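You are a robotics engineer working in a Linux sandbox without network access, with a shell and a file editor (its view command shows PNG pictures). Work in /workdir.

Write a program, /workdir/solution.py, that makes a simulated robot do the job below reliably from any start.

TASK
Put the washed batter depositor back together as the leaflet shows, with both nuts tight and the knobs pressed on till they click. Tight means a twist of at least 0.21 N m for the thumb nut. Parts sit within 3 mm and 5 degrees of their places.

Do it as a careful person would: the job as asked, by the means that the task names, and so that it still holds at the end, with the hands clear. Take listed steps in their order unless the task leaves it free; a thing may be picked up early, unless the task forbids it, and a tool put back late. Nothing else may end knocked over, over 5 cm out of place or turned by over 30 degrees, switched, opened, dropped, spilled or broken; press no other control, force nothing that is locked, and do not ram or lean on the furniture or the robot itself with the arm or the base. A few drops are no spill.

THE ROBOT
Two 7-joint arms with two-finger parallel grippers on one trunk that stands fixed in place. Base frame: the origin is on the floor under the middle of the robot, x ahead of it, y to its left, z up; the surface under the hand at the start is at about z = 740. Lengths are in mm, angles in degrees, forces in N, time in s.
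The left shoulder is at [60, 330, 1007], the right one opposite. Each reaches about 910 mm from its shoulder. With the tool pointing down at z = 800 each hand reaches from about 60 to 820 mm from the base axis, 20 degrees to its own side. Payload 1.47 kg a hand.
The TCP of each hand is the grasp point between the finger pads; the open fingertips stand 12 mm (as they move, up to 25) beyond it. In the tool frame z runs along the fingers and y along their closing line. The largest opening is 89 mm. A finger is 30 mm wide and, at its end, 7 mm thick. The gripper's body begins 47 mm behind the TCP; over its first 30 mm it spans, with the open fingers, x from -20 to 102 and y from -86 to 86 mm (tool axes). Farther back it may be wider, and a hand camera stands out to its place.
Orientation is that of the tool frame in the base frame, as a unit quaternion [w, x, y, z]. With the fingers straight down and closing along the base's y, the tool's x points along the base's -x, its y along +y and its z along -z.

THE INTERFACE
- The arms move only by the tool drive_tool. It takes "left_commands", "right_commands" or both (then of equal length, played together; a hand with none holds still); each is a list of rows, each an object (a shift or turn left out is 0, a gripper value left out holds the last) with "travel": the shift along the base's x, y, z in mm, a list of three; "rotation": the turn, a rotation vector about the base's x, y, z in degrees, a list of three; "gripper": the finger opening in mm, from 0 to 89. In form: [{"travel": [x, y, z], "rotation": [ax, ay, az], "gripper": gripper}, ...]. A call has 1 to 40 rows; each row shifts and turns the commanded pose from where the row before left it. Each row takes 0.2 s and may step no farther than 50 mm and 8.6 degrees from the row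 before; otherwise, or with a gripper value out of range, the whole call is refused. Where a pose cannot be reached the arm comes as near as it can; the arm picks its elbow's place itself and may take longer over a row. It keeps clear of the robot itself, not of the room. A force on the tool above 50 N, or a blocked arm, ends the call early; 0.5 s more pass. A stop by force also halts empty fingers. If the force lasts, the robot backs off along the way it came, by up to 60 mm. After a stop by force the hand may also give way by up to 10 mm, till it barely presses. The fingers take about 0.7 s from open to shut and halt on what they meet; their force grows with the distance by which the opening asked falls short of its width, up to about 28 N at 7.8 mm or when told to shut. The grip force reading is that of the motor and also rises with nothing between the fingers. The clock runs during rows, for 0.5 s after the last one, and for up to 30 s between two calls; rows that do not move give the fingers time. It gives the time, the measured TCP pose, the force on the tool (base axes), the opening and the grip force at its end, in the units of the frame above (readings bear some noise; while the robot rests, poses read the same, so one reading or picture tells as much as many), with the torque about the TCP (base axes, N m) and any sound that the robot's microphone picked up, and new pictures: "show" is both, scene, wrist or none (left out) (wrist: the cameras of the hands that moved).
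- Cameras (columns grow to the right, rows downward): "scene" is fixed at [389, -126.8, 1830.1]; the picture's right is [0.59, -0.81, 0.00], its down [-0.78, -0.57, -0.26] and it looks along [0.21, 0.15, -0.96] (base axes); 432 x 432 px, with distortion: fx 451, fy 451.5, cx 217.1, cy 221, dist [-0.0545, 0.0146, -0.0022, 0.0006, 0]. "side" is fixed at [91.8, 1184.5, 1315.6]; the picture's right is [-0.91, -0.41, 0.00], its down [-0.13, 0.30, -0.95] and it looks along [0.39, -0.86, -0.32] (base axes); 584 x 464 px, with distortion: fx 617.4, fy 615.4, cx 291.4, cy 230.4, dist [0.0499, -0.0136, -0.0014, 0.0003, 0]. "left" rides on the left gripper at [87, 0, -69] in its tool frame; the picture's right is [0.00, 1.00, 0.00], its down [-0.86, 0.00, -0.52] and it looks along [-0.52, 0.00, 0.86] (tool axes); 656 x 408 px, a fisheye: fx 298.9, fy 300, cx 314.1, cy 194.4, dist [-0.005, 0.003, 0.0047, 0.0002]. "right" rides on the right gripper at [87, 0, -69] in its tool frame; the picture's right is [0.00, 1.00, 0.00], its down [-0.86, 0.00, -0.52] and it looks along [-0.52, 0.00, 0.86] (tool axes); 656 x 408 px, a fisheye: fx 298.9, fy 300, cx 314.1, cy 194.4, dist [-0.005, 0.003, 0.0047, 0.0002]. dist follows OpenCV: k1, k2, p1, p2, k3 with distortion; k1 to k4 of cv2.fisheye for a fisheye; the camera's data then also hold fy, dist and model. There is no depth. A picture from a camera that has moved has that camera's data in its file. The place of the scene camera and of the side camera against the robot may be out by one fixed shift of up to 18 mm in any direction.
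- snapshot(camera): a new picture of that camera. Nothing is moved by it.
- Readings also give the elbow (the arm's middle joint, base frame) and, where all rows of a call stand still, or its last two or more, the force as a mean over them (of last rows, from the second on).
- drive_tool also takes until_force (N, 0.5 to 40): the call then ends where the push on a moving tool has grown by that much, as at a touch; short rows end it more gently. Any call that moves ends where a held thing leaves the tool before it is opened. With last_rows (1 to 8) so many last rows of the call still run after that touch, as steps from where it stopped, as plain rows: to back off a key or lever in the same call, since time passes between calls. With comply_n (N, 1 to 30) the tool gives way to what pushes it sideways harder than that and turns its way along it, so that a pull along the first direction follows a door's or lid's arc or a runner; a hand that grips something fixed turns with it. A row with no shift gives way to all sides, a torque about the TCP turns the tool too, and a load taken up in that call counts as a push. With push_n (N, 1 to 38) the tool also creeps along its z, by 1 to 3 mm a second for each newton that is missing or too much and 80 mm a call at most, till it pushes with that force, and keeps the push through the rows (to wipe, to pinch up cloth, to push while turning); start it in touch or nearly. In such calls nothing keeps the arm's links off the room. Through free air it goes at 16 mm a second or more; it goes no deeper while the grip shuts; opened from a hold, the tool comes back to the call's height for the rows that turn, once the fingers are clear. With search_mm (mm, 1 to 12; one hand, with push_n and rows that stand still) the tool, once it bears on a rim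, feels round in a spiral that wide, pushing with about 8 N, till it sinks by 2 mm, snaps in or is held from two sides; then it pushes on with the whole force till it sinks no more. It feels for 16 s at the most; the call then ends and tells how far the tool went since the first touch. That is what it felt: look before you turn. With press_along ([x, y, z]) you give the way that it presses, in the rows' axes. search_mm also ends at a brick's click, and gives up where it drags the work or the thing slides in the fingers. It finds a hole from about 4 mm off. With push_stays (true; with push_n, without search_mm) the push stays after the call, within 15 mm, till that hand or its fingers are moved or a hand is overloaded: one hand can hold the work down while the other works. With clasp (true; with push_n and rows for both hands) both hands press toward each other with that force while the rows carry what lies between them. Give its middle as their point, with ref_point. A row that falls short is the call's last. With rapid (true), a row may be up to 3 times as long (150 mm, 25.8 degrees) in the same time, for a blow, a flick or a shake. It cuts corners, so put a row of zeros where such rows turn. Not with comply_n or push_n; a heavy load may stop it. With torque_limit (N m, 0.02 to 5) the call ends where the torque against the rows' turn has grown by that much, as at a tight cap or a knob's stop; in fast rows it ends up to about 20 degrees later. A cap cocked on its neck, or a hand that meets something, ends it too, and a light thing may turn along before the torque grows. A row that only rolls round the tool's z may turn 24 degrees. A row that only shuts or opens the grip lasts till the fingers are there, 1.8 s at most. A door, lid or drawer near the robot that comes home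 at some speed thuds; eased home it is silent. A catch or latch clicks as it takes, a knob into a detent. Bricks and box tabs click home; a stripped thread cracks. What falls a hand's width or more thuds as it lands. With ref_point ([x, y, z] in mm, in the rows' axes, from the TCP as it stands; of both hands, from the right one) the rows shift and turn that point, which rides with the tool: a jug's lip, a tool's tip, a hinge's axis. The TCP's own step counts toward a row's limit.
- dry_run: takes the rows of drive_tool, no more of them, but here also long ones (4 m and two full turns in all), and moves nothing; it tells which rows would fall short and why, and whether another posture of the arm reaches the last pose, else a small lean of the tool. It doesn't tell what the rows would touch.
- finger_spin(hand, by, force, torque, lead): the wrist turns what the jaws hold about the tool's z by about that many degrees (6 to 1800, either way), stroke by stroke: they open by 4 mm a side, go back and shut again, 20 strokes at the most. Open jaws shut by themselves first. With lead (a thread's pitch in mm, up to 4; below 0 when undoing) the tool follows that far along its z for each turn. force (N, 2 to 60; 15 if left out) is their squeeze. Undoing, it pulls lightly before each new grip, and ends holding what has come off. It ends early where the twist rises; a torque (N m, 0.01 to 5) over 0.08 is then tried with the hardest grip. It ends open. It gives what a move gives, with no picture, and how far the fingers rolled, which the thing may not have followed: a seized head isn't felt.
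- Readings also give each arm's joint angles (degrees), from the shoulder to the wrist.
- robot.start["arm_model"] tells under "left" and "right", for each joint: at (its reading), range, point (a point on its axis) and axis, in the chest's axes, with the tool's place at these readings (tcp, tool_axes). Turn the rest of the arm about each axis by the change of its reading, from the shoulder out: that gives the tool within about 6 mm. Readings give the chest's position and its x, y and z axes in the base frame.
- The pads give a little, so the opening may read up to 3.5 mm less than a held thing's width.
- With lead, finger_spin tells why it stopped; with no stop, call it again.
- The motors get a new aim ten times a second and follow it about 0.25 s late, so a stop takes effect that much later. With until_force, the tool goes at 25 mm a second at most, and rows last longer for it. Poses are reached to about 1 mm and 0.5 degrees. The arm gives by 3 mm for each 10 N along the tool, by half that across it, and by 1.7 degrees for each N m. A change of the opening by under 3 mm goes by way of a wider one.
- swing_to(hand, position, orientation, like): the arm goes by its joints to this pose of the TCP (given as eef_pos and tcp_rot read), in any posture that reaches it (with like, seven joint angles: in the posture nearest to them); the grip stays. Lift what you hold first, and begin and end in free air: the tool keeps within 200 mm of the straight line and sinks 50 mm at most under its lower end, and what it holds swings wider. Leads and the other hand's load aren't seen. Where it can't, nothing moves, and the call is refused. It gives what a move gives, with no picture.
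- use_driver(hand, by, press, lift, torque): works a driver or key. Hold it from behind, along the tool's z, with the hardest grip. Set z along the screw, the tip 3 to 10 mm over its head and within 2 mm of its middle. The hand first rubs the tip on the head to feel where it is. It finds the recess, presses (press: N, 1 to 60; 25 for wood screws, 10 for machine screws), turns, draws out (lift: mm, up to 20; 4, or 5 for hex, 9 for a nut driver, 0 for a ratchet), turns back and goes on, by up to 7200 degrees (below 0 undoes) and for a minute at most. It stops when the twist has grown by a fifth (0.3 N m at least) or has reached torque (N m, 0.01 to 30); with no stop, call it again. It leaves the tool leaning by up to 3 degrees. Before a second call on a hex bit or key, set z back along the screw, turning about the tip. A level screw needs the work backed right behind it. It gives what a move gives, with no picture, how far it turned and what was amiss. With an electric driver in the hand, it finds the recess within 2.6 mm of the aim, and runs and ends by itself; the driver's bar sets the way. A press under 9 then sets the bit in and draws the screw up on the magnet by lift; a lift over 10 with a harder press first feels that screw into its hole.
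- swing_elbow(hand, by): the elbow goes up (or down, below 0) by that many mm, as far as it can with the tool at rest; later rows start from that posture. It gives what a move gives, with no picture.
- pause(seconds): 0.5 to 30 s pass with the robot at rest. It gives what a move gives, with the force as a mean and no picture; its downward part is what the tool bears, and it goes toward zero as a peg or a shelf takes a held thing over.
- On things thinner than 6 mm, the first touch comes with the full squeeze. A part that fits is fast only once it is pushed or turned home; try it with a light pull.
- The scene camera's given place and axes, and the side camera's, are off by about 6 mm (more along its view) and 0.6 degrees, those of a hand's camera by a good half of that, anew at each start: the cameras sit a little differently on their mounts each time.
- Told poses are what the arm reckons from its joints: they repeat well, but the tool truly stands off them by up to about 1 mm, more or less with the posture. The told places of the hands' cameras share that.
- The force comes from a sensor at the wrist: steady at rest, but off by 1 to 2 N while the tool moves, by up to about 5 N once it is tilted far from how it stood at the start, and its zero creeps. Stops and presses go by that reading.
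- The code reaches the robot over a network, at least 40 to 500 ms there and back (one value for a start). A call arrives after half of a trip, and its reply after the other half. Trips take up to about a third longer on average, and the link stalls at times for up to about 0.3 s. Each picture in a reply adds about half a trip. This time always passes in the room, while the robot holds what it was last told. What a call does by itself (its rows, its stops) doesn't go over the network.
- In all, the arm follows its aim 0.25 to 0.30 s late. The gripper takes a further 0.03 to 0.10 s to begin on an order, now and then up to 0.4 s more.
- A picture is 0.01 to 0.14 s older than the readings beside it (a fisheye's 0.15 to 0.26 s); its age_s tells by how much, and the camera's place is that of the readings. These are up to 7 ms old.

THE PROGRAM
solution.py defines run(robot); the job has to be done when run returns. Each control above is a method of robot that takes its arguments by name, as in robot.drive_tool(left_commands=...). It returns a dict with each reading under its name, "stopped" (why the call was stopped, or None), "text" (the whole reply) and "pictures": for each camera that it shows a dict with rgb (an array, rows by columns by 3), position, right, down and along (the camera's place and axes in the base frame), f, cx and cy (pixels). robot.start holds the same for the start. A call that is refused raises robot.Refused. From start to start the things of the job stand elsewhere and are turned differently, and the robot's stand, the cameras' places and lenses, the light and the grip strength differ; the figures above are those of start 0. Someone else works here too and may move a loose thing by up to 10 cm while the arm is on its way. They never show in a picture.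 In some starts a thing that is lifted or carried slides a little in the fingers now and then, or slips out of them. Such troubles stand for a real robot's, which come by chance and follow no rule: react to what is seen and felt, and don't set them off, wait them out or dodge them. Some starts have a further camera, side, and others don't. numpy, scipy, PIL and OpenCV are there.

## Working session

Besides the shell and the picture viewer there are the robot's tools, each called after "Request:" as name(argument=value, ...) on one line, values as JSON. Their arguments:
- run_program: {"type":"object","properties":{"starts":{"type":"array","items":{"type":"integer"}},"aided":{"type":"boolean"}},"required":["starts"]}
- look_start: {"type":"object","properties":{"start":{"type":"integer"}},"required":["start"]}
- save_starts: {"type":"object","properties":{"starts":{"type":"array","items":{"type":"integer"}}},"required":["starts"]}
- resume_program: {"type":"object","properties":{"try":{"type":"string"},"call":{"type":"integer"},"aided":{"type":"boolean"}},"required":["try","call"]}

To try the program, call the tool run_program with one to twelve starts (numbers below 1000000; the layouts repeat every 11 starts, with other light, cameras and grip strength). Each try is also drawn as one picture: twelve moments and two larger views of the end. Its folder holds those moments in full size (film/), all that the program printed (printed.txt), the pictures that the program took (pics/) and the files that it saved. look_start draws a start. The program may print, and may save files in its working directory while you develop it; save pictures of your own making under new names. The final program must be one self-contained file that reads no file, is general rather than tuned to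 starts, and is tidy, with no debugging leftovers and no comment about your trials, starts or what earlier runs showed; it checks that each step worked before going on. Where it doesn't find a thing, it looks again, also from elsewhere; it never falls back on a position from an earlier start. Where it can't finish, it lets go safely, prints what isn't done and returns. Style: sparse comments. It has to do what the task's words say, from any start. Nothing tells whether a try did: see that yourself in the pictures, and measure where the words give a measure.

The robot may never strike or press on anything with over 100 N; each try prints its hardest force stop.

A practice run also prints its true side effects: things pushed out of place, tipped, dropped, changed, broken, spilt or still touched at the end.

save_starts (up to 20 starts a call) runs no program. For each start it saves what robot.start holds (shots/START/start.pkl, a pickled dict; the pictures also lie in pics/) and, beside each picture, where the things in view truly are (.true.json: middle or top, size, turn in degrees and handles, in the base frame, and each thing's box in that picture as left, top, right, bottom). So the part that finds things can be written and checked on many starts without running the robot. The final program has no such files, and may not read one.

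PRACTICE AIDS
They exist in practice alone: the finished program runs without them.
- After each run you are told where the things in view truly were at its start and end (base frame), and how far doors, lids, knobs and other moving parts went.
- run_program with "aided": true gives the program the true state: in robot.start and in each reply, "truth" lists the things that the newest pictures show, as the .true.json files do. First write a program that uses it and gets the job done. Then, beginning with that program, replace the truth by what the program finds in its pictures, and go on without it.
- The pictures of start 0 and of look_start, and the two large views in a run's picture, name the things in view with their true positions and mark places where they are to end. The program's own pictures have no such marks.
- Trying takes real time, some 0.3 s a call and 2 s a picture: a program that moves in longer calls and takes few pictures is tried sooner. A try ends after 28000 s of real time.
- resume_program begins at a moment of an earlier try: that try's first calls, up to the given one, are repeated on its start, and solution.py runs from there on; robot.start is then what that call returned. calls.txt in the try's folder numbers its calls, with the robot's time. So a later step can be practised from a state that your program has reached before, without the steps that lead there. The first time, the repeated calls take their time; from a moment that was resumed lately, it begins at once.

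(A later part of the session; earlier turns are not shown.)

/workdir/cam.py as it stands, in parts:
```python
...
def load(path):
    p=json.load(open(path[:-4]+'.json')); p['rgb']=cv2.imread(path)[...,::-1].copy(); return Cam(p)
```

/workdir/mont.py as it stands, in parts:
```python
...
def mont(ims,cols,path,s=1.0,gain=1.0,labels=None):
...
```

```bash
cd /workdir && ls && cat cam.py lib0.py && cat ba.py ba2.py ba3.py
```

```text
ba.pkl
ba.py
ba2.py
ba3.py
cam.py
e1.py
lib0.py
m.py
mont.py
ortho.py
pics
runs
shots
solution.py
start0
up.py
v
vert.py
import numpy as np, cv2, json, pickle
class Cam:
    def __init__(s,p):
        s.pos=np.array(p['position'],float)
        M=np.array([p['right'],p['down'],p['along']],float)
        u,_,vt=np.linalg.svd(M); s.R=u@vt
        s.f=np.array([p['f'],p.get('fy',p['f'])]); s.c=np.array([p['cx'],p['cy']])
        s.dist=np.array(p.get('dist',[0]*5),float); s.fish=p.get('model')=='fisheye'
        s.rgb=p.get('rgb')
    def proj(s,P):
        P=np.asarray(P,float); X=(P-s.pos)@s.R.T
        k=s.dist
        if s.fish:
            r=np.hypot(X[...,0],X[...,1])+1e-9; t=np.arctan2(r,X[...,2]); t2=t*t
            d=t*(1+t2*(k[0]+t2*(k[1]+t2*(k[2]+t2*k[3]))))
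            xy=X[...,:2]*(d/r)[...,None]
        else:
            x=X[...,0]/X[...,2]; y=X[...,1]/X[...,2]; r2=x*x+y*y
            a=1+r2*(k[0]+r2*(k[1]+r2*k[4]))
            xy=np.stack([x*a+2*k[2]*x*y+k[3]*(r2+2*x*x),y*a+k[2]*(r2+2*y*y)+2*k[3]*x*y],-1)
        return xy*s.f+s.c
    def ray(s,uv):
        m=(np.asarray(uv,float)-s.c)/s.f; k=s.dist
        if s.fish:
            d=np.linalg.norm(m,axis=-1)+1e-12; t=d.copy()
            for _ in range(8):
                t2=t*t; t=d/(1+t2*(k[0]+t2*(k[1]+t2*(k[2]+t2*k[3]))))
            v=np.concatenate([m*(np.sin(t)/d)[...,None],np.cos(t)[...,None]],-1)
        else:
            x,y=m[...,0].copy(),m[...,1].copy()
            for _ in range(8):
                r2=x*x+y*y; a=1+r2*(k[0]+r2*(k[1]+r2*k[4]))
                x,y=(m[...,0]-2*k[2]*x*y-k[3]*(r2+2*x*x))/a,(m[...,1]-k[2]*(r2+2*y*y)-2*k[3]*x*y)/a
            v=np.stack([x,y,np.ones_like(x)],-1); v/=np.linalg.norm(v,axis=-1,keepdims=True)
        return v@s.R
    def hit(s,uv,z):
        v=s.ray(uv); return s.pos+v*((z-s.pos[2])/v[...,2])[...,None]
def load(path):
    p=json.load(open(path[:-4]+'.json')); p['rgb']=cv2.imread(path)[...,::-1].copy(); return Cam(p)
import numpy as np, cv2, pickle
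from scipy.spatial.transform import Rotation as Rot
UP=np.array([0,0,1.])
def q2R(q): return Rot.from_quat([q[1],q[2],q[3],q[0]])
def axes(psi,tilt):
    a,t=np.radians([psi,tilt]); u=np.array([np.cos(a),np.sin(a),0])
    return np.column_stack([u*np.cos(t)+UP*np.sin(t),np.cross(u,UP),u*np.sin(t)-UP*np.cos(t)])
class Bot:
    def __init__(s,robot):
        s.r=robot; s.last=robot.start; s.log=[]; s.f=open('log.txt','w')
        s.ang={}
        for h in('left','right'):
            y=s.rot(h).as_matrix()[:,1]; psi=np.degrees(np.arctan2(y[0],-y[1])); j=s.last[h+'_joint angles'][6]
            want=(-j+30) if h=='right' else (j-30)
            s.ang[h]=want+(psi-want+180)%360-180
    def pos(s,h): return np.array(s.last[h+'_eef_pos'],float)
    def rot(s,h): return q2R(s.last[h+'_tcp_rot'])
    def angles(s,h):
        M=s.rot(h).as_matrix(); y=M[:,1]; psi=np.degrees(np.arctan2(y[0],-y[1]))
        psi=s.ang[h]+(psi-s.ang[h]+180)%360-180
        return psi,np.degrees(np.arctan2(M[2,0],-M[2,2]))
    def rows(s,h,p,psi=None,tilt=None,g=None,step=40):
        p0=s.pos(h); a0,t0=s.angles(h); R0=s.rot(h)
        psi=a0 if psi is None else psi; tilt=t0 if tilt is None else tilt
        d=np.array(p,float)-p0
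        n=int(max(1,np.ceil(np.linalg.norm(d)/step),np.ceil(np.hypot(psi-a0,tilt-t0)/8)))
        out=[]
        for i in range(1,n+1):
            R=Rot.from_matrix(axes(a0+(psi-a0)*i/n,t0+(tilt-t0)*i/n))
            row={'travel':(d/n).tolist(),'rotation':(R*R0.inv()).as_rotvec(degrees=True).tolist()}; R0=R
            if g is not None: row['gripper']=float(g)
            out.append(row)
        s.ang[h]=psi
        return out
    def drive(s,h,rows,**k):
        while rows:
            s.last=s.r.drive_tool(**{h+'_commands':rows[:40]},**k); rows=rows[40:]
        return s.last
    def rep(s,h,tag=''):
        r=s.last
        extra=[l for l in r['text'].split('\n') if not l.startswith(('left','right','chest','clock'))]
        print(file=s.f,*(tag,h,r['clock'],r[h+'_eef_pos'],np.round(s.angles(h),1),r['stopped'],'J',[int(x) for x in r[h+'_joint angles']],'E',[int(x) for x in r[h+'_elbow']],'F',r[h+'_wrist_force'],'w',r[h+'_width'],r[h+'_grasp_force'],extra)); s.f.flush()
    def move(s,h,p,psi=None,tilt=None,g=None,step=40,**k):
        r=s.drive(h,s.rows(h,p,psi,tilt,g,step),**k); s.rep(h,'move %s'%np.round(p,1))
        return r
    def grip(s,h,g):
        s.drive(h,[{'gripper':float(g)}]); s.rep(h,'grip %s'%g)
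    def snap(s,c,truth=False):
        r=s.r.snapshot(camera=c); p=r['pictures'][c]
        s.log.append((c,p,{k:v for k,v in s.last.items() if k not in('pictures','text')},r.get('truth')))
        if truth: print('   truth',[(t['name'],t['centre']) for t in r['truth']])
        return p
    def save(s): pickle.dump(s.log,open('log.pkl','wb'))

    def shot(s,h,g=None):
        rows=[{'gripper':float(g)}] if g is not None else []
        r=s.drive(h,rows+[{},{},{}],show='wrist'); s.rep(h,'shot')
        s.log.append((h,r['pictures'][h],{k:v for k,v in r.items() if k not in('pictures','text')},None))
from cam import *
from scipy.optimize import least_squares
from scipy.spatial.transform import Rotation as Rot
import copy
def fixed(c,fx):
    d=copy.copy(c); d.pos=c.pos+fx[:3]@c.R; d.R=Rot.from_rotvec(fx[3:6],degrees=True).as_matrix()@c.R
    if len(fx)>6: d.f=c.f*(1+fx[6]/100); d.c=c.c+fx[7:9]
    return d
def edges(img,uv,n,reach):
    s=np.arange(-reach-1,reach+1.01,.5); t=np.stack([-n[:,1],n[:,0]],1)
    prof=0
    for k in(-1,0,1):
        q=(uv[:,None]+k*t[:,None]+s[None,:,None]*n[:,None]).astype(np.float32)
        prof=prof+cv2.remap(img,q[...,0],q[...,1],cv2.INTER_CUBIC,borderMode=cv2.BORDER_REPLICATE)/3
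    prof=prof.reshape(len(uv),len(s),-1)
    g=np.linalg.norm(prof[:,2:]-prof[:,:-2],axis=2); s=s[1:-1]
    w=g*np.exp(-.5*(s/(reach*1.0))**2); w[:,1:-1]*=(g[:,1:-1]>=g[:,2:])&(g[:,1:-1]>=g[:,:-2])
    i=np.argmax(w[:,1:-1],1)+1; r=np.arange(len(uv))
    a,b,c=g[r,i-1],g[r,i],g[r,i+1]
    off=s[i]+.5*np.clip(.5*(a-c)/np.minimum(a-2*b+c,-1e-6),-1,1)
    return off,b*(w[r,i]>0)
names='LB WB ZB LS WS ZS TS RH PH SU SV SZ SR'.split()
D0=np.array([150,45,6,138,30,66,8,16,62,142,37,7,4.])
def model(D,cam_local):
    LB,WB,ZB,LS,WS,ZS,TS,RH,PH,SU,SV,SZ,SR=D
    P=[];T=[];K=[]
    def box(L,W,z0,z1,k,L0,W0):
        for sg in(-1,1):
            z=z0 if cam_local[0]*sg>W0 else z1
            u=np.linspace(-.95,.95,40)*L; P.append(np.c_[u*0+sg*W,u,u*0+z]); T.append(np.tile([0,1.,0],(40,1))); K.append(np.full(40,k))
            z=z0 if cam_local[1]*sg>L0 else z1
            u=np.linspace(-.85,.85,16)*W; P.append(np.c_[u,u*0+sg*L,u*0+z]); T.append(np.tile([1.,0,0],(16,1))); K.append(np.full(16,k))
    box(LB,WB,0,ZB,0,150,45); box(LS,WS,ZS-TS,ZS,1,138,30)
    def circ(x,y,z,r,n,k):
        a=np.arange(n)*2*np.pi/n; P.append(np.c_[x+r*np.cos(a),y+r*np.sin(a),a*0+z]); T.append(np.c_[-np.sin(a),np.cos(a),a*0]); K.append(np.full(n,k))
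    for j in(-1,0,1): circ(0,j*PH,ZS,RH,32,2)
    for a in(-1,1):
        for b in(-1,1): circ(a*SV,b*SU,SZ,SR,12,3)
    return np.vstack(P),np.vstack(T),np.concatenate(K)
def place(fr):
    R=Rot.from_euler('z',fr[3],degrees=True).as_matrix(); return R,np.array(fr[:3])
def visible(P,K,cl):
    ok=np.ones(len(P),bool)
    for z in(58,66):
        q=P+(cl-P)*((z-P[:,2])/(cl[2]-P[:,2]))[:,None]
        ok&=~((abs(q[:,0])<33)&(abs(q[:,1])<141)&((K==0)|(K==3)))
    for z in np.arange(0,150,6.):
        q=P+(cl-P)*((z-P[:,2])/(cl[2]-P[:,2]))[:,None]
        ok&=~((np.hypot(q[:,0],abs(q[:,1])-122)<12)&(z>P[:,2]))
    return ok
def hand_mask(uv):
    return (uv[:,0]>20)&(uv[:,0]<610)&(uv[:,1]>5)&(uv[:,1]<370)&~((uv[:,1]>235)&(abs(uv[:,0]-314)>85))
def fit(sets,frs,D=D0,freeD=True,intr=False,reaches=(10,6,4,3,2,2)):
    nf=9 if intr else 6
    x=np.concatenate([D]+[np.r_[f,np.zeros(nf)] for f in frs]); nd=len(D); m=4+nf
    for reach in reaches:
        obs=[]
        for i,cs in enumerate(sets):
            p=x[nd+i*m:nd+i*m+m]; R,t=place(p[:4])
            for j,c0 in enumerate(cs):
                c=fixed(c0,p[4:]); cl=(c.pos-t)@R
                P,T,K=model(x[:nd],cl); uv=c.proj(P@R.T+t); tn=c.proj((P+.1*T)@R.T+t)-uv; tn/=np.linalg.norm(tn,axis=1)[:,None]
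                n=np.c_[-tn[:,1],tn[:,0]]; off,g=edges(c0.img,uv,n,reach)
                ok=visible(P,K,cl)&hand_mask(uv)&(g>5)
                if reach>4: ok&=K!=3
                obs.append((i,c0,cl,ok,(uv+off[:,None]*n)[ok],n[ok],K[ok]))
        def res(x,parts=False):
            out=[]
            for i,c0,cl,ok,q,n,K in obs:
                p=x[nd+i*m:nd+i*m+m]; R,t=place(p[:4]); c=fixed(c0,p[4:])
                out.append(((c.proj(model(x[:nd],cl)[0][ok]@R.T+t)-q)*n).sum(1))
            if parts: return out
            out.append((x[:nd]-D)*(.05 if freeD and reach<=4 else 50))
            out.append((x[nd+2::m]-740)*.3)
            return np.concatenate(out)
        x=least_squares(res,x,loss='cauchy',f_scale=max(.4,reach/5),max_nfev=8).x
    return x[:nd],x[nd:].reshape(-1,m),obs,res(x,True)
def loadset(run,h):
    L=pickle.load(open(run+'/log.pkl','rb')); cs=[]
    for c,p,r,t in L:
        if c==h:
            k=Cam(p); k.img=cv2.GaussianBlur(p['rgb'].astype(np.float32),(0,0),.7); k.r=r; cs.append(k)
    return cs
if __name__=='__main__':
    np.set_printoptions(precision=2,suppress=True,linewidth=160)
    for s,yc in((1,122),(3,-128),(7,72),(0,22)):
        for h in('right','left'):
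            cs=loadset(f'runs/006_start{s}',h)[:7]
            D,p,obs,r=fit([cs],[[678,yc,740,0]])
            print(s,h,p[0],'mad',np.array([np.median(abs(a)) for a in r])); print('     ',D)
from ba import *
from scipy.sparse import lil_matrix
np.set_printoptions(precision=2,suppress=True,linewidth=170)
def tipz(w): return 12+np.sqrt(55**2-(35.465-(88.8-w)/2)**2)-42.04
# camera in the tool frame
def cam_tool(c):
    d=copy.copy(c); d.pos=np.array([87.,0,-69.5]); s,k=0.5173,0.8558
    d.R=np.array([[0,1,0],[-k,0,-s],[-s,0,k]]); return d
F0=np.array([15,15,0,0,7,15,12,0,20,-47.,0,0])
def finger(F,w):
    XA,XC,DT,DY,TH,X2,TH2,DYB,BX,BZ,DTC,DW=F; z=tipz(w)+DT; y=w/2+DW*(88.8-w)/100
    P=[];T=[];K=[];N=[]
    for sg in(-1,1):
        m=np.array([1,sg,1.])
        for k,(a,b,n,out) in enumerate((([-XA,y+DY,z-33],[-XA,y+DY,z-5],12,[0,-1,0]),([-11,y+DYB,z],[11,y+DYB,z],12,[0,-1,0]),([XC,y+2,z+DTC],[XC,y+5.5,z+DTC],4,[1,0,1]),([XC,y+TH,z-2],[XC,y+TH,z-9],5,[0,1,0]),([X2,y+TH2,z-15],[X2,y+TH2,z-27],7,[0,1,0]))):
            a=np.array(a)*m;b=np.array(b)*m; P.append(np.linspace(a,b,n)); T.append(np.tile((b-a)/np.linalg.norm(b-a),(n,1))); K.append(np.full(n,k)); N.append(np.tile(np.array(out)*m,(n,1)))
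    u=np.linspace(-1,1,14)*min(20,w/2-4); P.append(np.c_[u*0+BX,u,u*0+BZ]); T.append(np.tile([0,1.,0],(14,1))); K.append(np.full(14,5)); N.append(np.tile([0,0,1.],(14,1)))
    return np.vstack(P),np.vstack(T),np.concatenate(K),np.vstack(N)
def fobs(c0,fx,F,w,reach):
    c=fixed(cam_tool(c0),fx); P,T,K,N=finger(F,w); uv=c.proj(P); tn=c.proj(P+.1*T)-uv; tn/=np.linalg.norm(tn,axis=1)[:,None]
    n=np.c_[-tn[:,1],tn[:,0]]; n*=np.sign(((c.proj(P+.1*N)-uv)*n).sum(1))[:,None]
    off,g=edges(c0.img,uv,n,reach); ok=g>8
    return ok,(uv+off[:,None]*n)[ok],n[ok],K[ok]
if __name__=='__main__':
    from mont import *
    cs=loadset('runs/006_start0','right'); c=cs[7]
    r=c.r; from lib0 import q2R
    R=q2R(r['right_tcp_rot']).as_matrix(); print((c.pos-r['right_eef_pos'])@R, c.R@R)
    ims=[]
    for s,h in((0,'right'),(7,'left'),(1,'right')):
        cs=loadset(f'runs/006_start{s}',h)
        for c in (cs[7],cs[9]):
            w=c.r[h+'_width']; uv=cam_tool(c).proj(finger(F0,w)[0])
            im=cv2.convertScaleAbs(cv2.resize(c.rgb[200:,100:540,::-1],None,fx=1.8,fy=1.8,interpolation=cv2.INTER_CUBIC),alpha=1.6)
            for p in uv: cv2.circle(im,tuple(np.int32((p-[100,200]+.5)*1.8)),1,(0,255,255),-1)
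            ims.append(im)
    mont(ims,2,'v/a.png')
from ba2 import *
import ba,sys
from lib0 import q2R
def model(D):
    LB,WB,ZB,LS,WS,ZS,TS,RH,PH,SU,SV,SZ,SR=D
    return ba.model([LB,WB,ZB,LS,WS,ZS,0,RH,PH,SU,SV,SZ,SR],np.zeros(3))
sets=[];frs=[];lab=[]
for s,yc in((1,122),(3,-128),(7,72),(0,22),(6,-28)):
    for h in('right','left'):
        sets.append(loadset(f'runs/007_start{s}',h)); frs.append([678,yc,740,0]); lab.append((s,h))
print(np.mean([(c.pos-c.r[h+'_eef_pos'])@q2R(c.r[h+'_tcp_rot']).as_matrix() for cs,(s,h) in zip(sets,lab) for c in cs],0),np.mean([c.R@q2R(c.r[h+'_tcp_rot']).as_matrix() for cs,(s,h) in zip(sets,lab) for c in cs],0)*100)
D0=np.array([150,45,6,138,30,66,8,15.5,62,142,36,8,3.6]); F0=np.array([15,15,0,0,7,15,10.5,0,20,-45.,0,0])
nd=len(D0)+len(F0); NV=7; m=4+6+1+3*NV
x=np.concatenate([D0,F0]+[np.r_[f,np.zeros(m-4)] for f in frs])
# coarse finger offset
for i,(cs,(s,h)) in enumerate(zip(sets,lab)):
    fx=np.zeros(6)
    for reach in (18,10,5):
        O=[(c,c.r[h+'_width'],fobs(c,fx,F0,c.r[h+'_width'],reach)) for c in cs[7:]]
        f=lambda t: np.concatenate([((fixed(cam_tool(c),np.r_[t,0,0,0]).proj(finger(F0,w)[0][ok])-q)*n).sum(1) for c,w,(ok,q,n,K) in O])
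        fx[:3]=least_squares(f,fx[:3],loss='cauchy',f_scale=reach/4).x
    x[nd+i*m+4:nd+i*m+7]=fx[:3]
for reach in (10,6,4,3,2,2):
    obs=[];fo=[]
    for i,cs in enumerate(sets):
        p=x[nd+i*m:nd+i*m+m]; R,t=place(p[:4]); h=lab[i][1]
        for j,c0 in enumerate(cs[:NV]):
            c=fixed(c0,p[4:10]); tt=t+p[11+3*j:14+3*j]; cl=(c.pos-tt)@R
            P,T,K=model(x[:13]); uv=c.proj(P@R.T+tt); tn=c.proj((P+.1*T)@R.T+tt)-uv; tn/=np.linalg.norm(tn,axis=1)[:,None]
            n=np.c_[-tn[:,1],tn[:,0]]; off,g=edges(c0.img,uv,n,reach)
            ok=visible(P,K,cl)&hand_mask(uv)&(g>5)
            if reach>4: ok&=K!=3
            obs.append((i,j,c0,ok,(uv+off[:,None]*n)[ok],n[ok],K[ok]))
        for c0 in cs[7:]: fo.append((i,cam_tool(c0),c0.r[h+'_width'],fobs(c0,p[4:10],x[13:nd],c0.r[h+'_width'],min(reach,4))))
    def res(x,parts=False):
        out=[];P=model(x[:13])[0]
        for i,j,c0,ok,q,n,K in obs:
            p=x[nd+i*m:nd+i*m+m]; R,t=place(p[:4]); c=fixed(c0,p[4:10])
            out.append(((c.proj(P[ok]@R.T+t+p[11+3*j:14+3*j])-q)*n).sum(1))
        for i,c0,w,(ok,q,n,K) in fo:
            p=x[nd+i*m:nd+i*m+m]; out.append(((fixed(c0,p[4:10]).proj(finger(x[13:nd],w)[0][ok])-q)*n).sum(1)+p[10])
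        if parts: return out
        out=[np.sign(r)*np.sqrt(fs**2*np.log1p((r/fs)**2)) for r in out]
        w=np.full(nd,.3 if reach<=4 else 30); w[2]=30; w[6]=30
        out.append((x[:nd]-np.r_[D0,F0])*w); X=x[nd:].reshape(-1,m)
        for p in X: out.append(np.r_[p[11:]*3,p[10]*2])
        return np.concatenate(out)
    fs=max(.4,reach/5)
    r=res(x,True); S=lil_matrix((len(res(x)),len(x)),dtype=int); k=0
    for (i,j,*_),a in zip(obs,r):
        S[k:k+len(a),:13]=1; S[k:k+len(a),nd+i*m:nd+i*m+10]=1; S[k:k+len(a),nd+i*m+11+3*j:nd+i*m+14+3*j]=1; k+=len(a)
    for (i,*_),a in zip(fo,r[len(obs):]):
        S[k:k+len(a),13:nd]=1; S[k:k+len(a),nd+i*m+4:nd+i*m+11]=1; k+=len(a)
    for a in range(nd): S[k,a]=1;k+=1
    for i in range(len(sets)):
        for a in range(3*NV): S[k,nd+i*m+11+a]=1;k+=1
        S[k,nd+i*m+10]=1;k+=1
    from scipy.optimize._numdiff import approx_derivative
    for it in range(5):
        J=approx_derivative(res,x,method='2-point',abs_step=1e-4,sparsity=S.tocsr()); H=(J.T@J).toarray()
        x=x-.8*np.linalg.solve(H+1e-4*np.eye(len(x)),J.T@res(x))
print(dict(zip(names,np.round(x[:13],2).tolist()))); print(dict(zip('XA,XC,DT,DY,TH,X2,TH2,DYB,BX,BZ,DTC,DW'.split(','),np.round(x[13:nd],2).tolist())))
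r=res(x,True)
for i,p in enumerate(x[nd:].reshape(-1,m)):
    print(lab[i],p[:4]-frs[i],p[4:11],'arm',p[11:].reshape(-1,3).std(0),'mad %.2f %.2f'%(np.median(abs(np.concatenate(r[i*NV:i*NV+NV]))),np.median(abs(np.concatenate(r[len(obs)+3*i:len(obs)+3*i+3])))))
for k in range(4): print('frame',k,np.median(abs(np.concatenate([a[o[-1]==k] for a,o in zip(r,obs)]))))
for k in range(6): print('finger',k,[ (np.round(np.median(np.concatenate([a[o[-1][-1]==k] for a,o in list(zip(r[len(obs):],fo))[j::3]])),2),np.round(np.median(abs(np.concatenate([a[o[-1][-1]==k] for a,o in list(zip(r[len(obs):],fo))[j::3]]))),2)) for j in range(3)])
pickle.dump((x,lab,nd,m),open('ba.pkl','wb'))
```

View /workdir/start0/pics/000_scene.png

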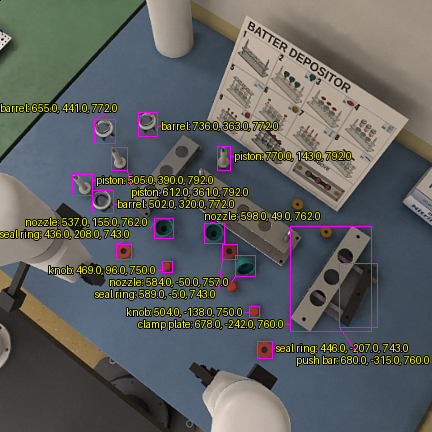

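```bash
cd /workdir && cat mont.py ortho.py e1.py && ls runs runs/004_start0 runs/004_start0/pics | head -80 && python3 -c "
import json,pickle
print(json.dumps(json.load(open('shots/0/pics/000_scene.true.json')))[:1500]) if False else None
import glob;print(glob.glob('shots/0/*'),glob.glob('shots/0/pics/*'))
s=pickle.load(open('shots/0/start.pkl','rb'));print(s.keys());print(s['arm_model']['right'])
"
```

```text
import cv2,numpy as np
def mont(ims,cols,path,s=1.0,gain=1.0,labels=None):
    ims=[cv2.convertScaleAbs(cv2.resize(i,None,fx=s,fy=s,interpolation=cv2.INTER_CUBIC if s>=1 else cv2.INTER_AREA),alpha=gain) for i in ims]
    H=max(i.shape[0] for i in ims); W=max(i.shape[1] for i in ims)
    o=np.zeros((H*((len(ims)+cols-1)//cols),W*cols,3),np.uint8)
    for k,i in enumerate(ims):
        r,c=divmod(k,cols); o[r*H:r*H+i.shape[0],c*W:c*W+i.shape[1]]=i
        cv2.putText(o,str(labels[k] if labels else k),(c*W+4,r*H+16),0,.55,(0,255,255),1)
    cv2.imwrite(path,o)
from cam import *
def ortho(c,z,x0,x1,y0,y1,res):
    xs=np.arange(x1,x0,-res); ys=np.arange(y1,y0,-res)
    X,Y=np.meshgrid(xs,ys,indexing='ij'); P=np.stack([X,Y,X*0+z],-1)
    uv=c.proj(P).astype(np.float32)
    return cv2.remap(np.ascontiguousarray(c.rgb[...,::-1]),uv[...,0],uv[...,1],cv2.INTER_CUBIC)
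def grid(im,x0,x1,y0,y1,res,step,col=(0,255,255)):
    for x in range(int(np.ceil(x0/step)*step),int(x1),step):
        r=int(round((x1-x)/res)); cv2.line(im,(0,r),(im.shape[1],r),col,1); cv2.putText(im,str(x),(2,r-2),0,.4,(255,255,255))
    for y in range(int(np.ceil(y0/step)*step),int(y1),step):
        r=int(round((y1-y)/res)); cv2.line(im,(r,0),(r,im.shape[0]),col,1); cv2.putText(im,str(y),(r+2,12),0,.4,(255,255,255))
    return im
def run(robot):
    b=Bot(robot)
    yc=[t for t in robot.start['truth'] if t['name']=='clamp plate'][0]['centre'][1]+264
    b.move('left',[420,480,1050],-30,0)
    for h,s in (('right',1),('left',-1)):
        y=np.clip(yc,-400,30) if s>0 else np.clip(yc,-30,400)
        b.move(h,[520,y-s*60,1000],s*150,0); b.shot(h)
        b.move(h,[560,y-s*40,980],s*100,10); b.shot(h)
        b.move(h,[620,y-s*40,980],s*45,30); b.shot(h)
        b.move(h,[630,y,960],0,31); b.shot(h)
        b.move(h,[640,y-s*20,950],-s*30,10); b.shot(h)
        b.move(h,[620,y-s*20,950],-s*80,0); b.shot(h)
        T=np.array([640,y-s*90,930]); b.move(h,T,0,20); b.shot(h)
        for i in range(2):
            b.last=robot.pause(seconds=.5); b.rep(h,'pause')
        for i in range(3):
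            b.move(h,T,0,20); b.drive(h,[{},{}]); b.rep(h,'still')
        for i in range(4):
            b.drive(h,[{'travel':[.3,0,0]}]); b.rep(h,'+.3x')
        for i in range(4):
            b.drive(h,[{'travel':[-.3,.3,0]}]); b.rep(h,'-.3x +.3y')
        b.move(h,[520,y-s*160,940],s*20,28); b.shot(h)
        for g in (60,30):
            b.shot(h,g)
        if s>0: b.move(h,[540,yc-300,1050],20,0,g=89)
    b.save()
runs:
002_start0
003_start0
004_start0
005_start3
006_start0
006_start1
006_start3
006_start7
007_start0
007_start1
007_start3
007_start6
007_start7

runs/004_start0:
calls.txt
film
film.png
log.pkl
pics
printed.txt
solution.py

runs/004_start0/pics:
000_left.json
000_left.png
000_right.json
000_right.png
000_scene.json
000_scene.png
000_side.json
000_side.png
004_left.json
004_left.png
009_left.json
009_left.png
014_left.json
014_left.png
021_right.json
021_right.png
026_right.json
026_right.png
031_right.json
031_right.png
036_right.json
036_right.png
041_right.json
041_right.png
045_right.json
045_right.png
047_right.json
047_right.png
050_right.json
050_right.png
['shots/0/start.pkl', 'shots/0/pics'] ['shots/0/pics/000_scene.png', 'shots/0/pics/000_left.json', 'shots/0/pics/000_left.png', 'shots/0/pics/000_side.true.json', 'shots/0/pics/000_scene.json', 'shots/0/pics/000_scene.true.json', 'shots/0/pics/000_right.true.json', 'shots/0/pics/000_right.png', 'shots/0/pics/000_left.true.json', 'shots/0/pics/000_side.json', 'shots/0/pics/000_right.json', 'shots/0/pics/000_side.png']
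dict_keys(['stopped', 'text', 'clock', 'left_eef_pos', 'left_tcp_rot', 'left_wrist_force', 'left_torque', 'left_width', 'left_grasp_force', 'left_joint angles', 'left_elbow', 'right_eef_pos', 'right_tcp_rot', 'right_wrist_force', 'right_torque', 'right_width', 'right_grasp_force', 'right_joint angles', 'right_elbow', 'chest position', 'chest axes', 'pictures', 'arm_model'])
{'at': [63.29, -34.81, -24.89, 121.6, -13.9, 90.62, -137.75], 'range': [[-175.0, 175.0], [-116.0, 118.0], [-175.0, 175.0], [-3.0, 181.0], [-175.0, 175.0], [-95.0, 178.0], [-175.0, 175.0]], 'point': [[60.0, -330.0, 0.0], [60.0, -330.0, 0.0], [-15.2, -479.4, 240.6], [22.1, -454.4, 267.8], [287.5, -238.4, 346.7], [287.5, -238.4, 346.7], [343.7, -187.2, 249.7]], 'axis': [[0.0, 0.0, 1.0], [-0.8933, 0.4495, 0.0], [-0.2566, -0.5099, 0.8211], [-0.6549, 0.7165, 0.2403], [0.7399, 0.6727, 0.0108], [-0.6727, 0.7399, 0.0001], [0.0, 0.0, -1.0]], 'slides': [False, False, False, False, False, False, False], 'tcp': [343.7, -187.2, 99.9], 'tool_axes': [[-1.0, -0.0005, 0.0], [-0.0005, 1.0, 0.0001], [0.0, 0.0, -1.0]]}
```

```bash
cd /workdir && python3 -c "
from mont import *
import pickle,cv2
ims=[cv2.resize(pickle.load(open(f'shots/{s}/start.pkl','rb'))['pictures']['scene']['rgb'][...,::-1],None,fx=1.1,fy=1.1) for s in range(11)]
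mont(ims,4,'v/a.png',labels=[str(i) for i in range(11)])
"
```

```text
(no output)
```

View /workdir/v/a.png

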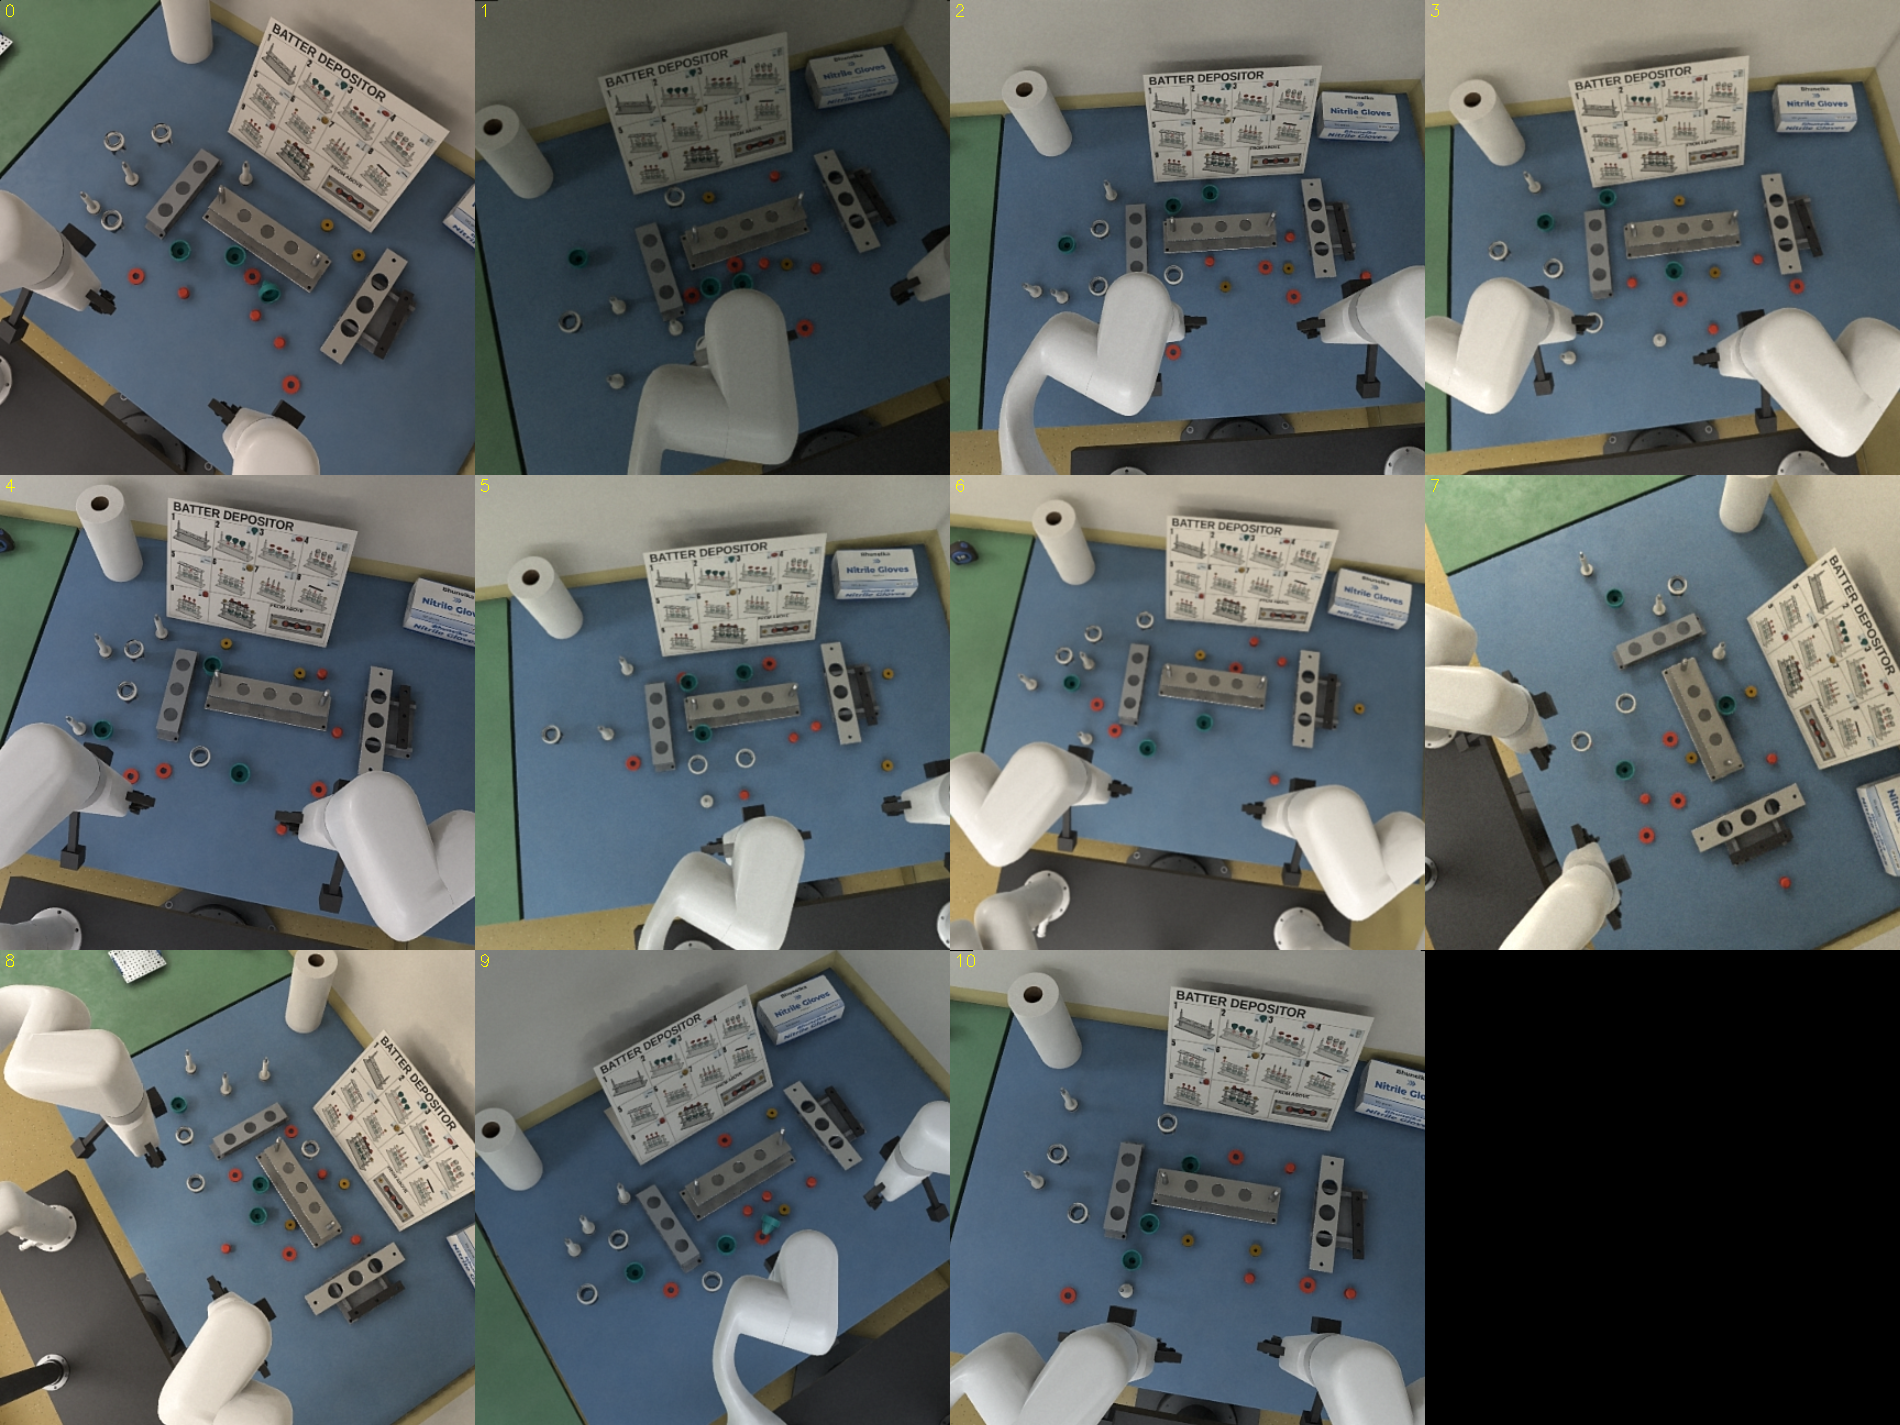

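```bash
cd /workdir && python3 -c "
from mont import *
import pickle,cv2
L=pickle.load(open('runs/004_start0/log.pkl','rb'))
ims=[p['rgb'][...,::-1] for c,p,r,t in L]
print([(c,r[c+'_eef_pos']) for c,p,r,t in L])
mont(ims[:12],3,'v/a.png',gain=1.2)
"; cat shots/0/pics/000_scene.true.json | head -c 1200
```

```text
[('left', [459.9, 320.2, 874.5]), ('left', [458.7, 363.5, 888.1]), ('left', [434.1, 207.9, 803.0]), ('right', [560.8, -110.9, 850.3]), ('right', [540.0, 6.9, 880.8]), ('right', [520.2, 60.7, 815.2]), ('right', [450.9, -138.4, 775.9]), ('right', [720.3, -172.6, 799.6]), ('right', [599.6, -51.1, 980.3]), ('right', [621.7, -49.9, 980.7]), ('right', [620.0, -48.7, 980.2])]
{"time_s": 0.0, "things": [{"name": "nozzle", "centre": [584.0, -50.0, 757.0], "size": [46.0, 46.0, 44.0], "yaw": 10.0, "tilt": 59, "foot_top_z": [719.0, 794.0], "box": [235, 255, 255, 276]}, {"name": "seal ring", "centre": [436.0, 208.0, 743.0], "size": [37.0, 37.0, 6.0], "yaw": -164.0, "tilt": 0, "foot_top_z": [740.0, 746.0], "box": [116, 244, 131, 259]}, {"name": "barrel", "centre": [502.0, 320.0, 772.0], "size": [46.0, 46.0, 64.0], "yaw": 96.0, "tilt": 0, "foot_top_z": [740.0, 804.0], "box": [92, 190, 113, 213]}, {"name": "piston", "centre": [505.0, 390.0, 792.0], "size": [31.0, 31.0, 105.0], "yaw": -132.0, "tilt": 0, "foot_top_z": [740.0, 845.0], "box": [72, 174, 92, 195]}, {"name": "nozzle", "centre": [537.0, 155.0, 762.0], "size": [46.0, 46.0, 44.0], "yaw": 76.0, "tilt": 0, "foot_top_z": [740.0, 784.0], "box": [154, 218, 173, 238]}, {"name": "seal ring", "centre": [446.0, -207.0, 743.0], "size": [37.0, 37.0, 6.0], "yaw": 72.0, "tilt": 0, "foot_top_z": [740.0, 746.0], "box": [257, 341, 272, 358]}, {"name": "barrel", "centre": [655.0, 441.0, 772.0], "size": [46.0, 46.0, 64.0], "yaw": 47.0,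 "tilt": 0, "foot_top_z": [740.0, 804.0], "box": [94, 119, 115, 143]}, {"name": "piston",
```

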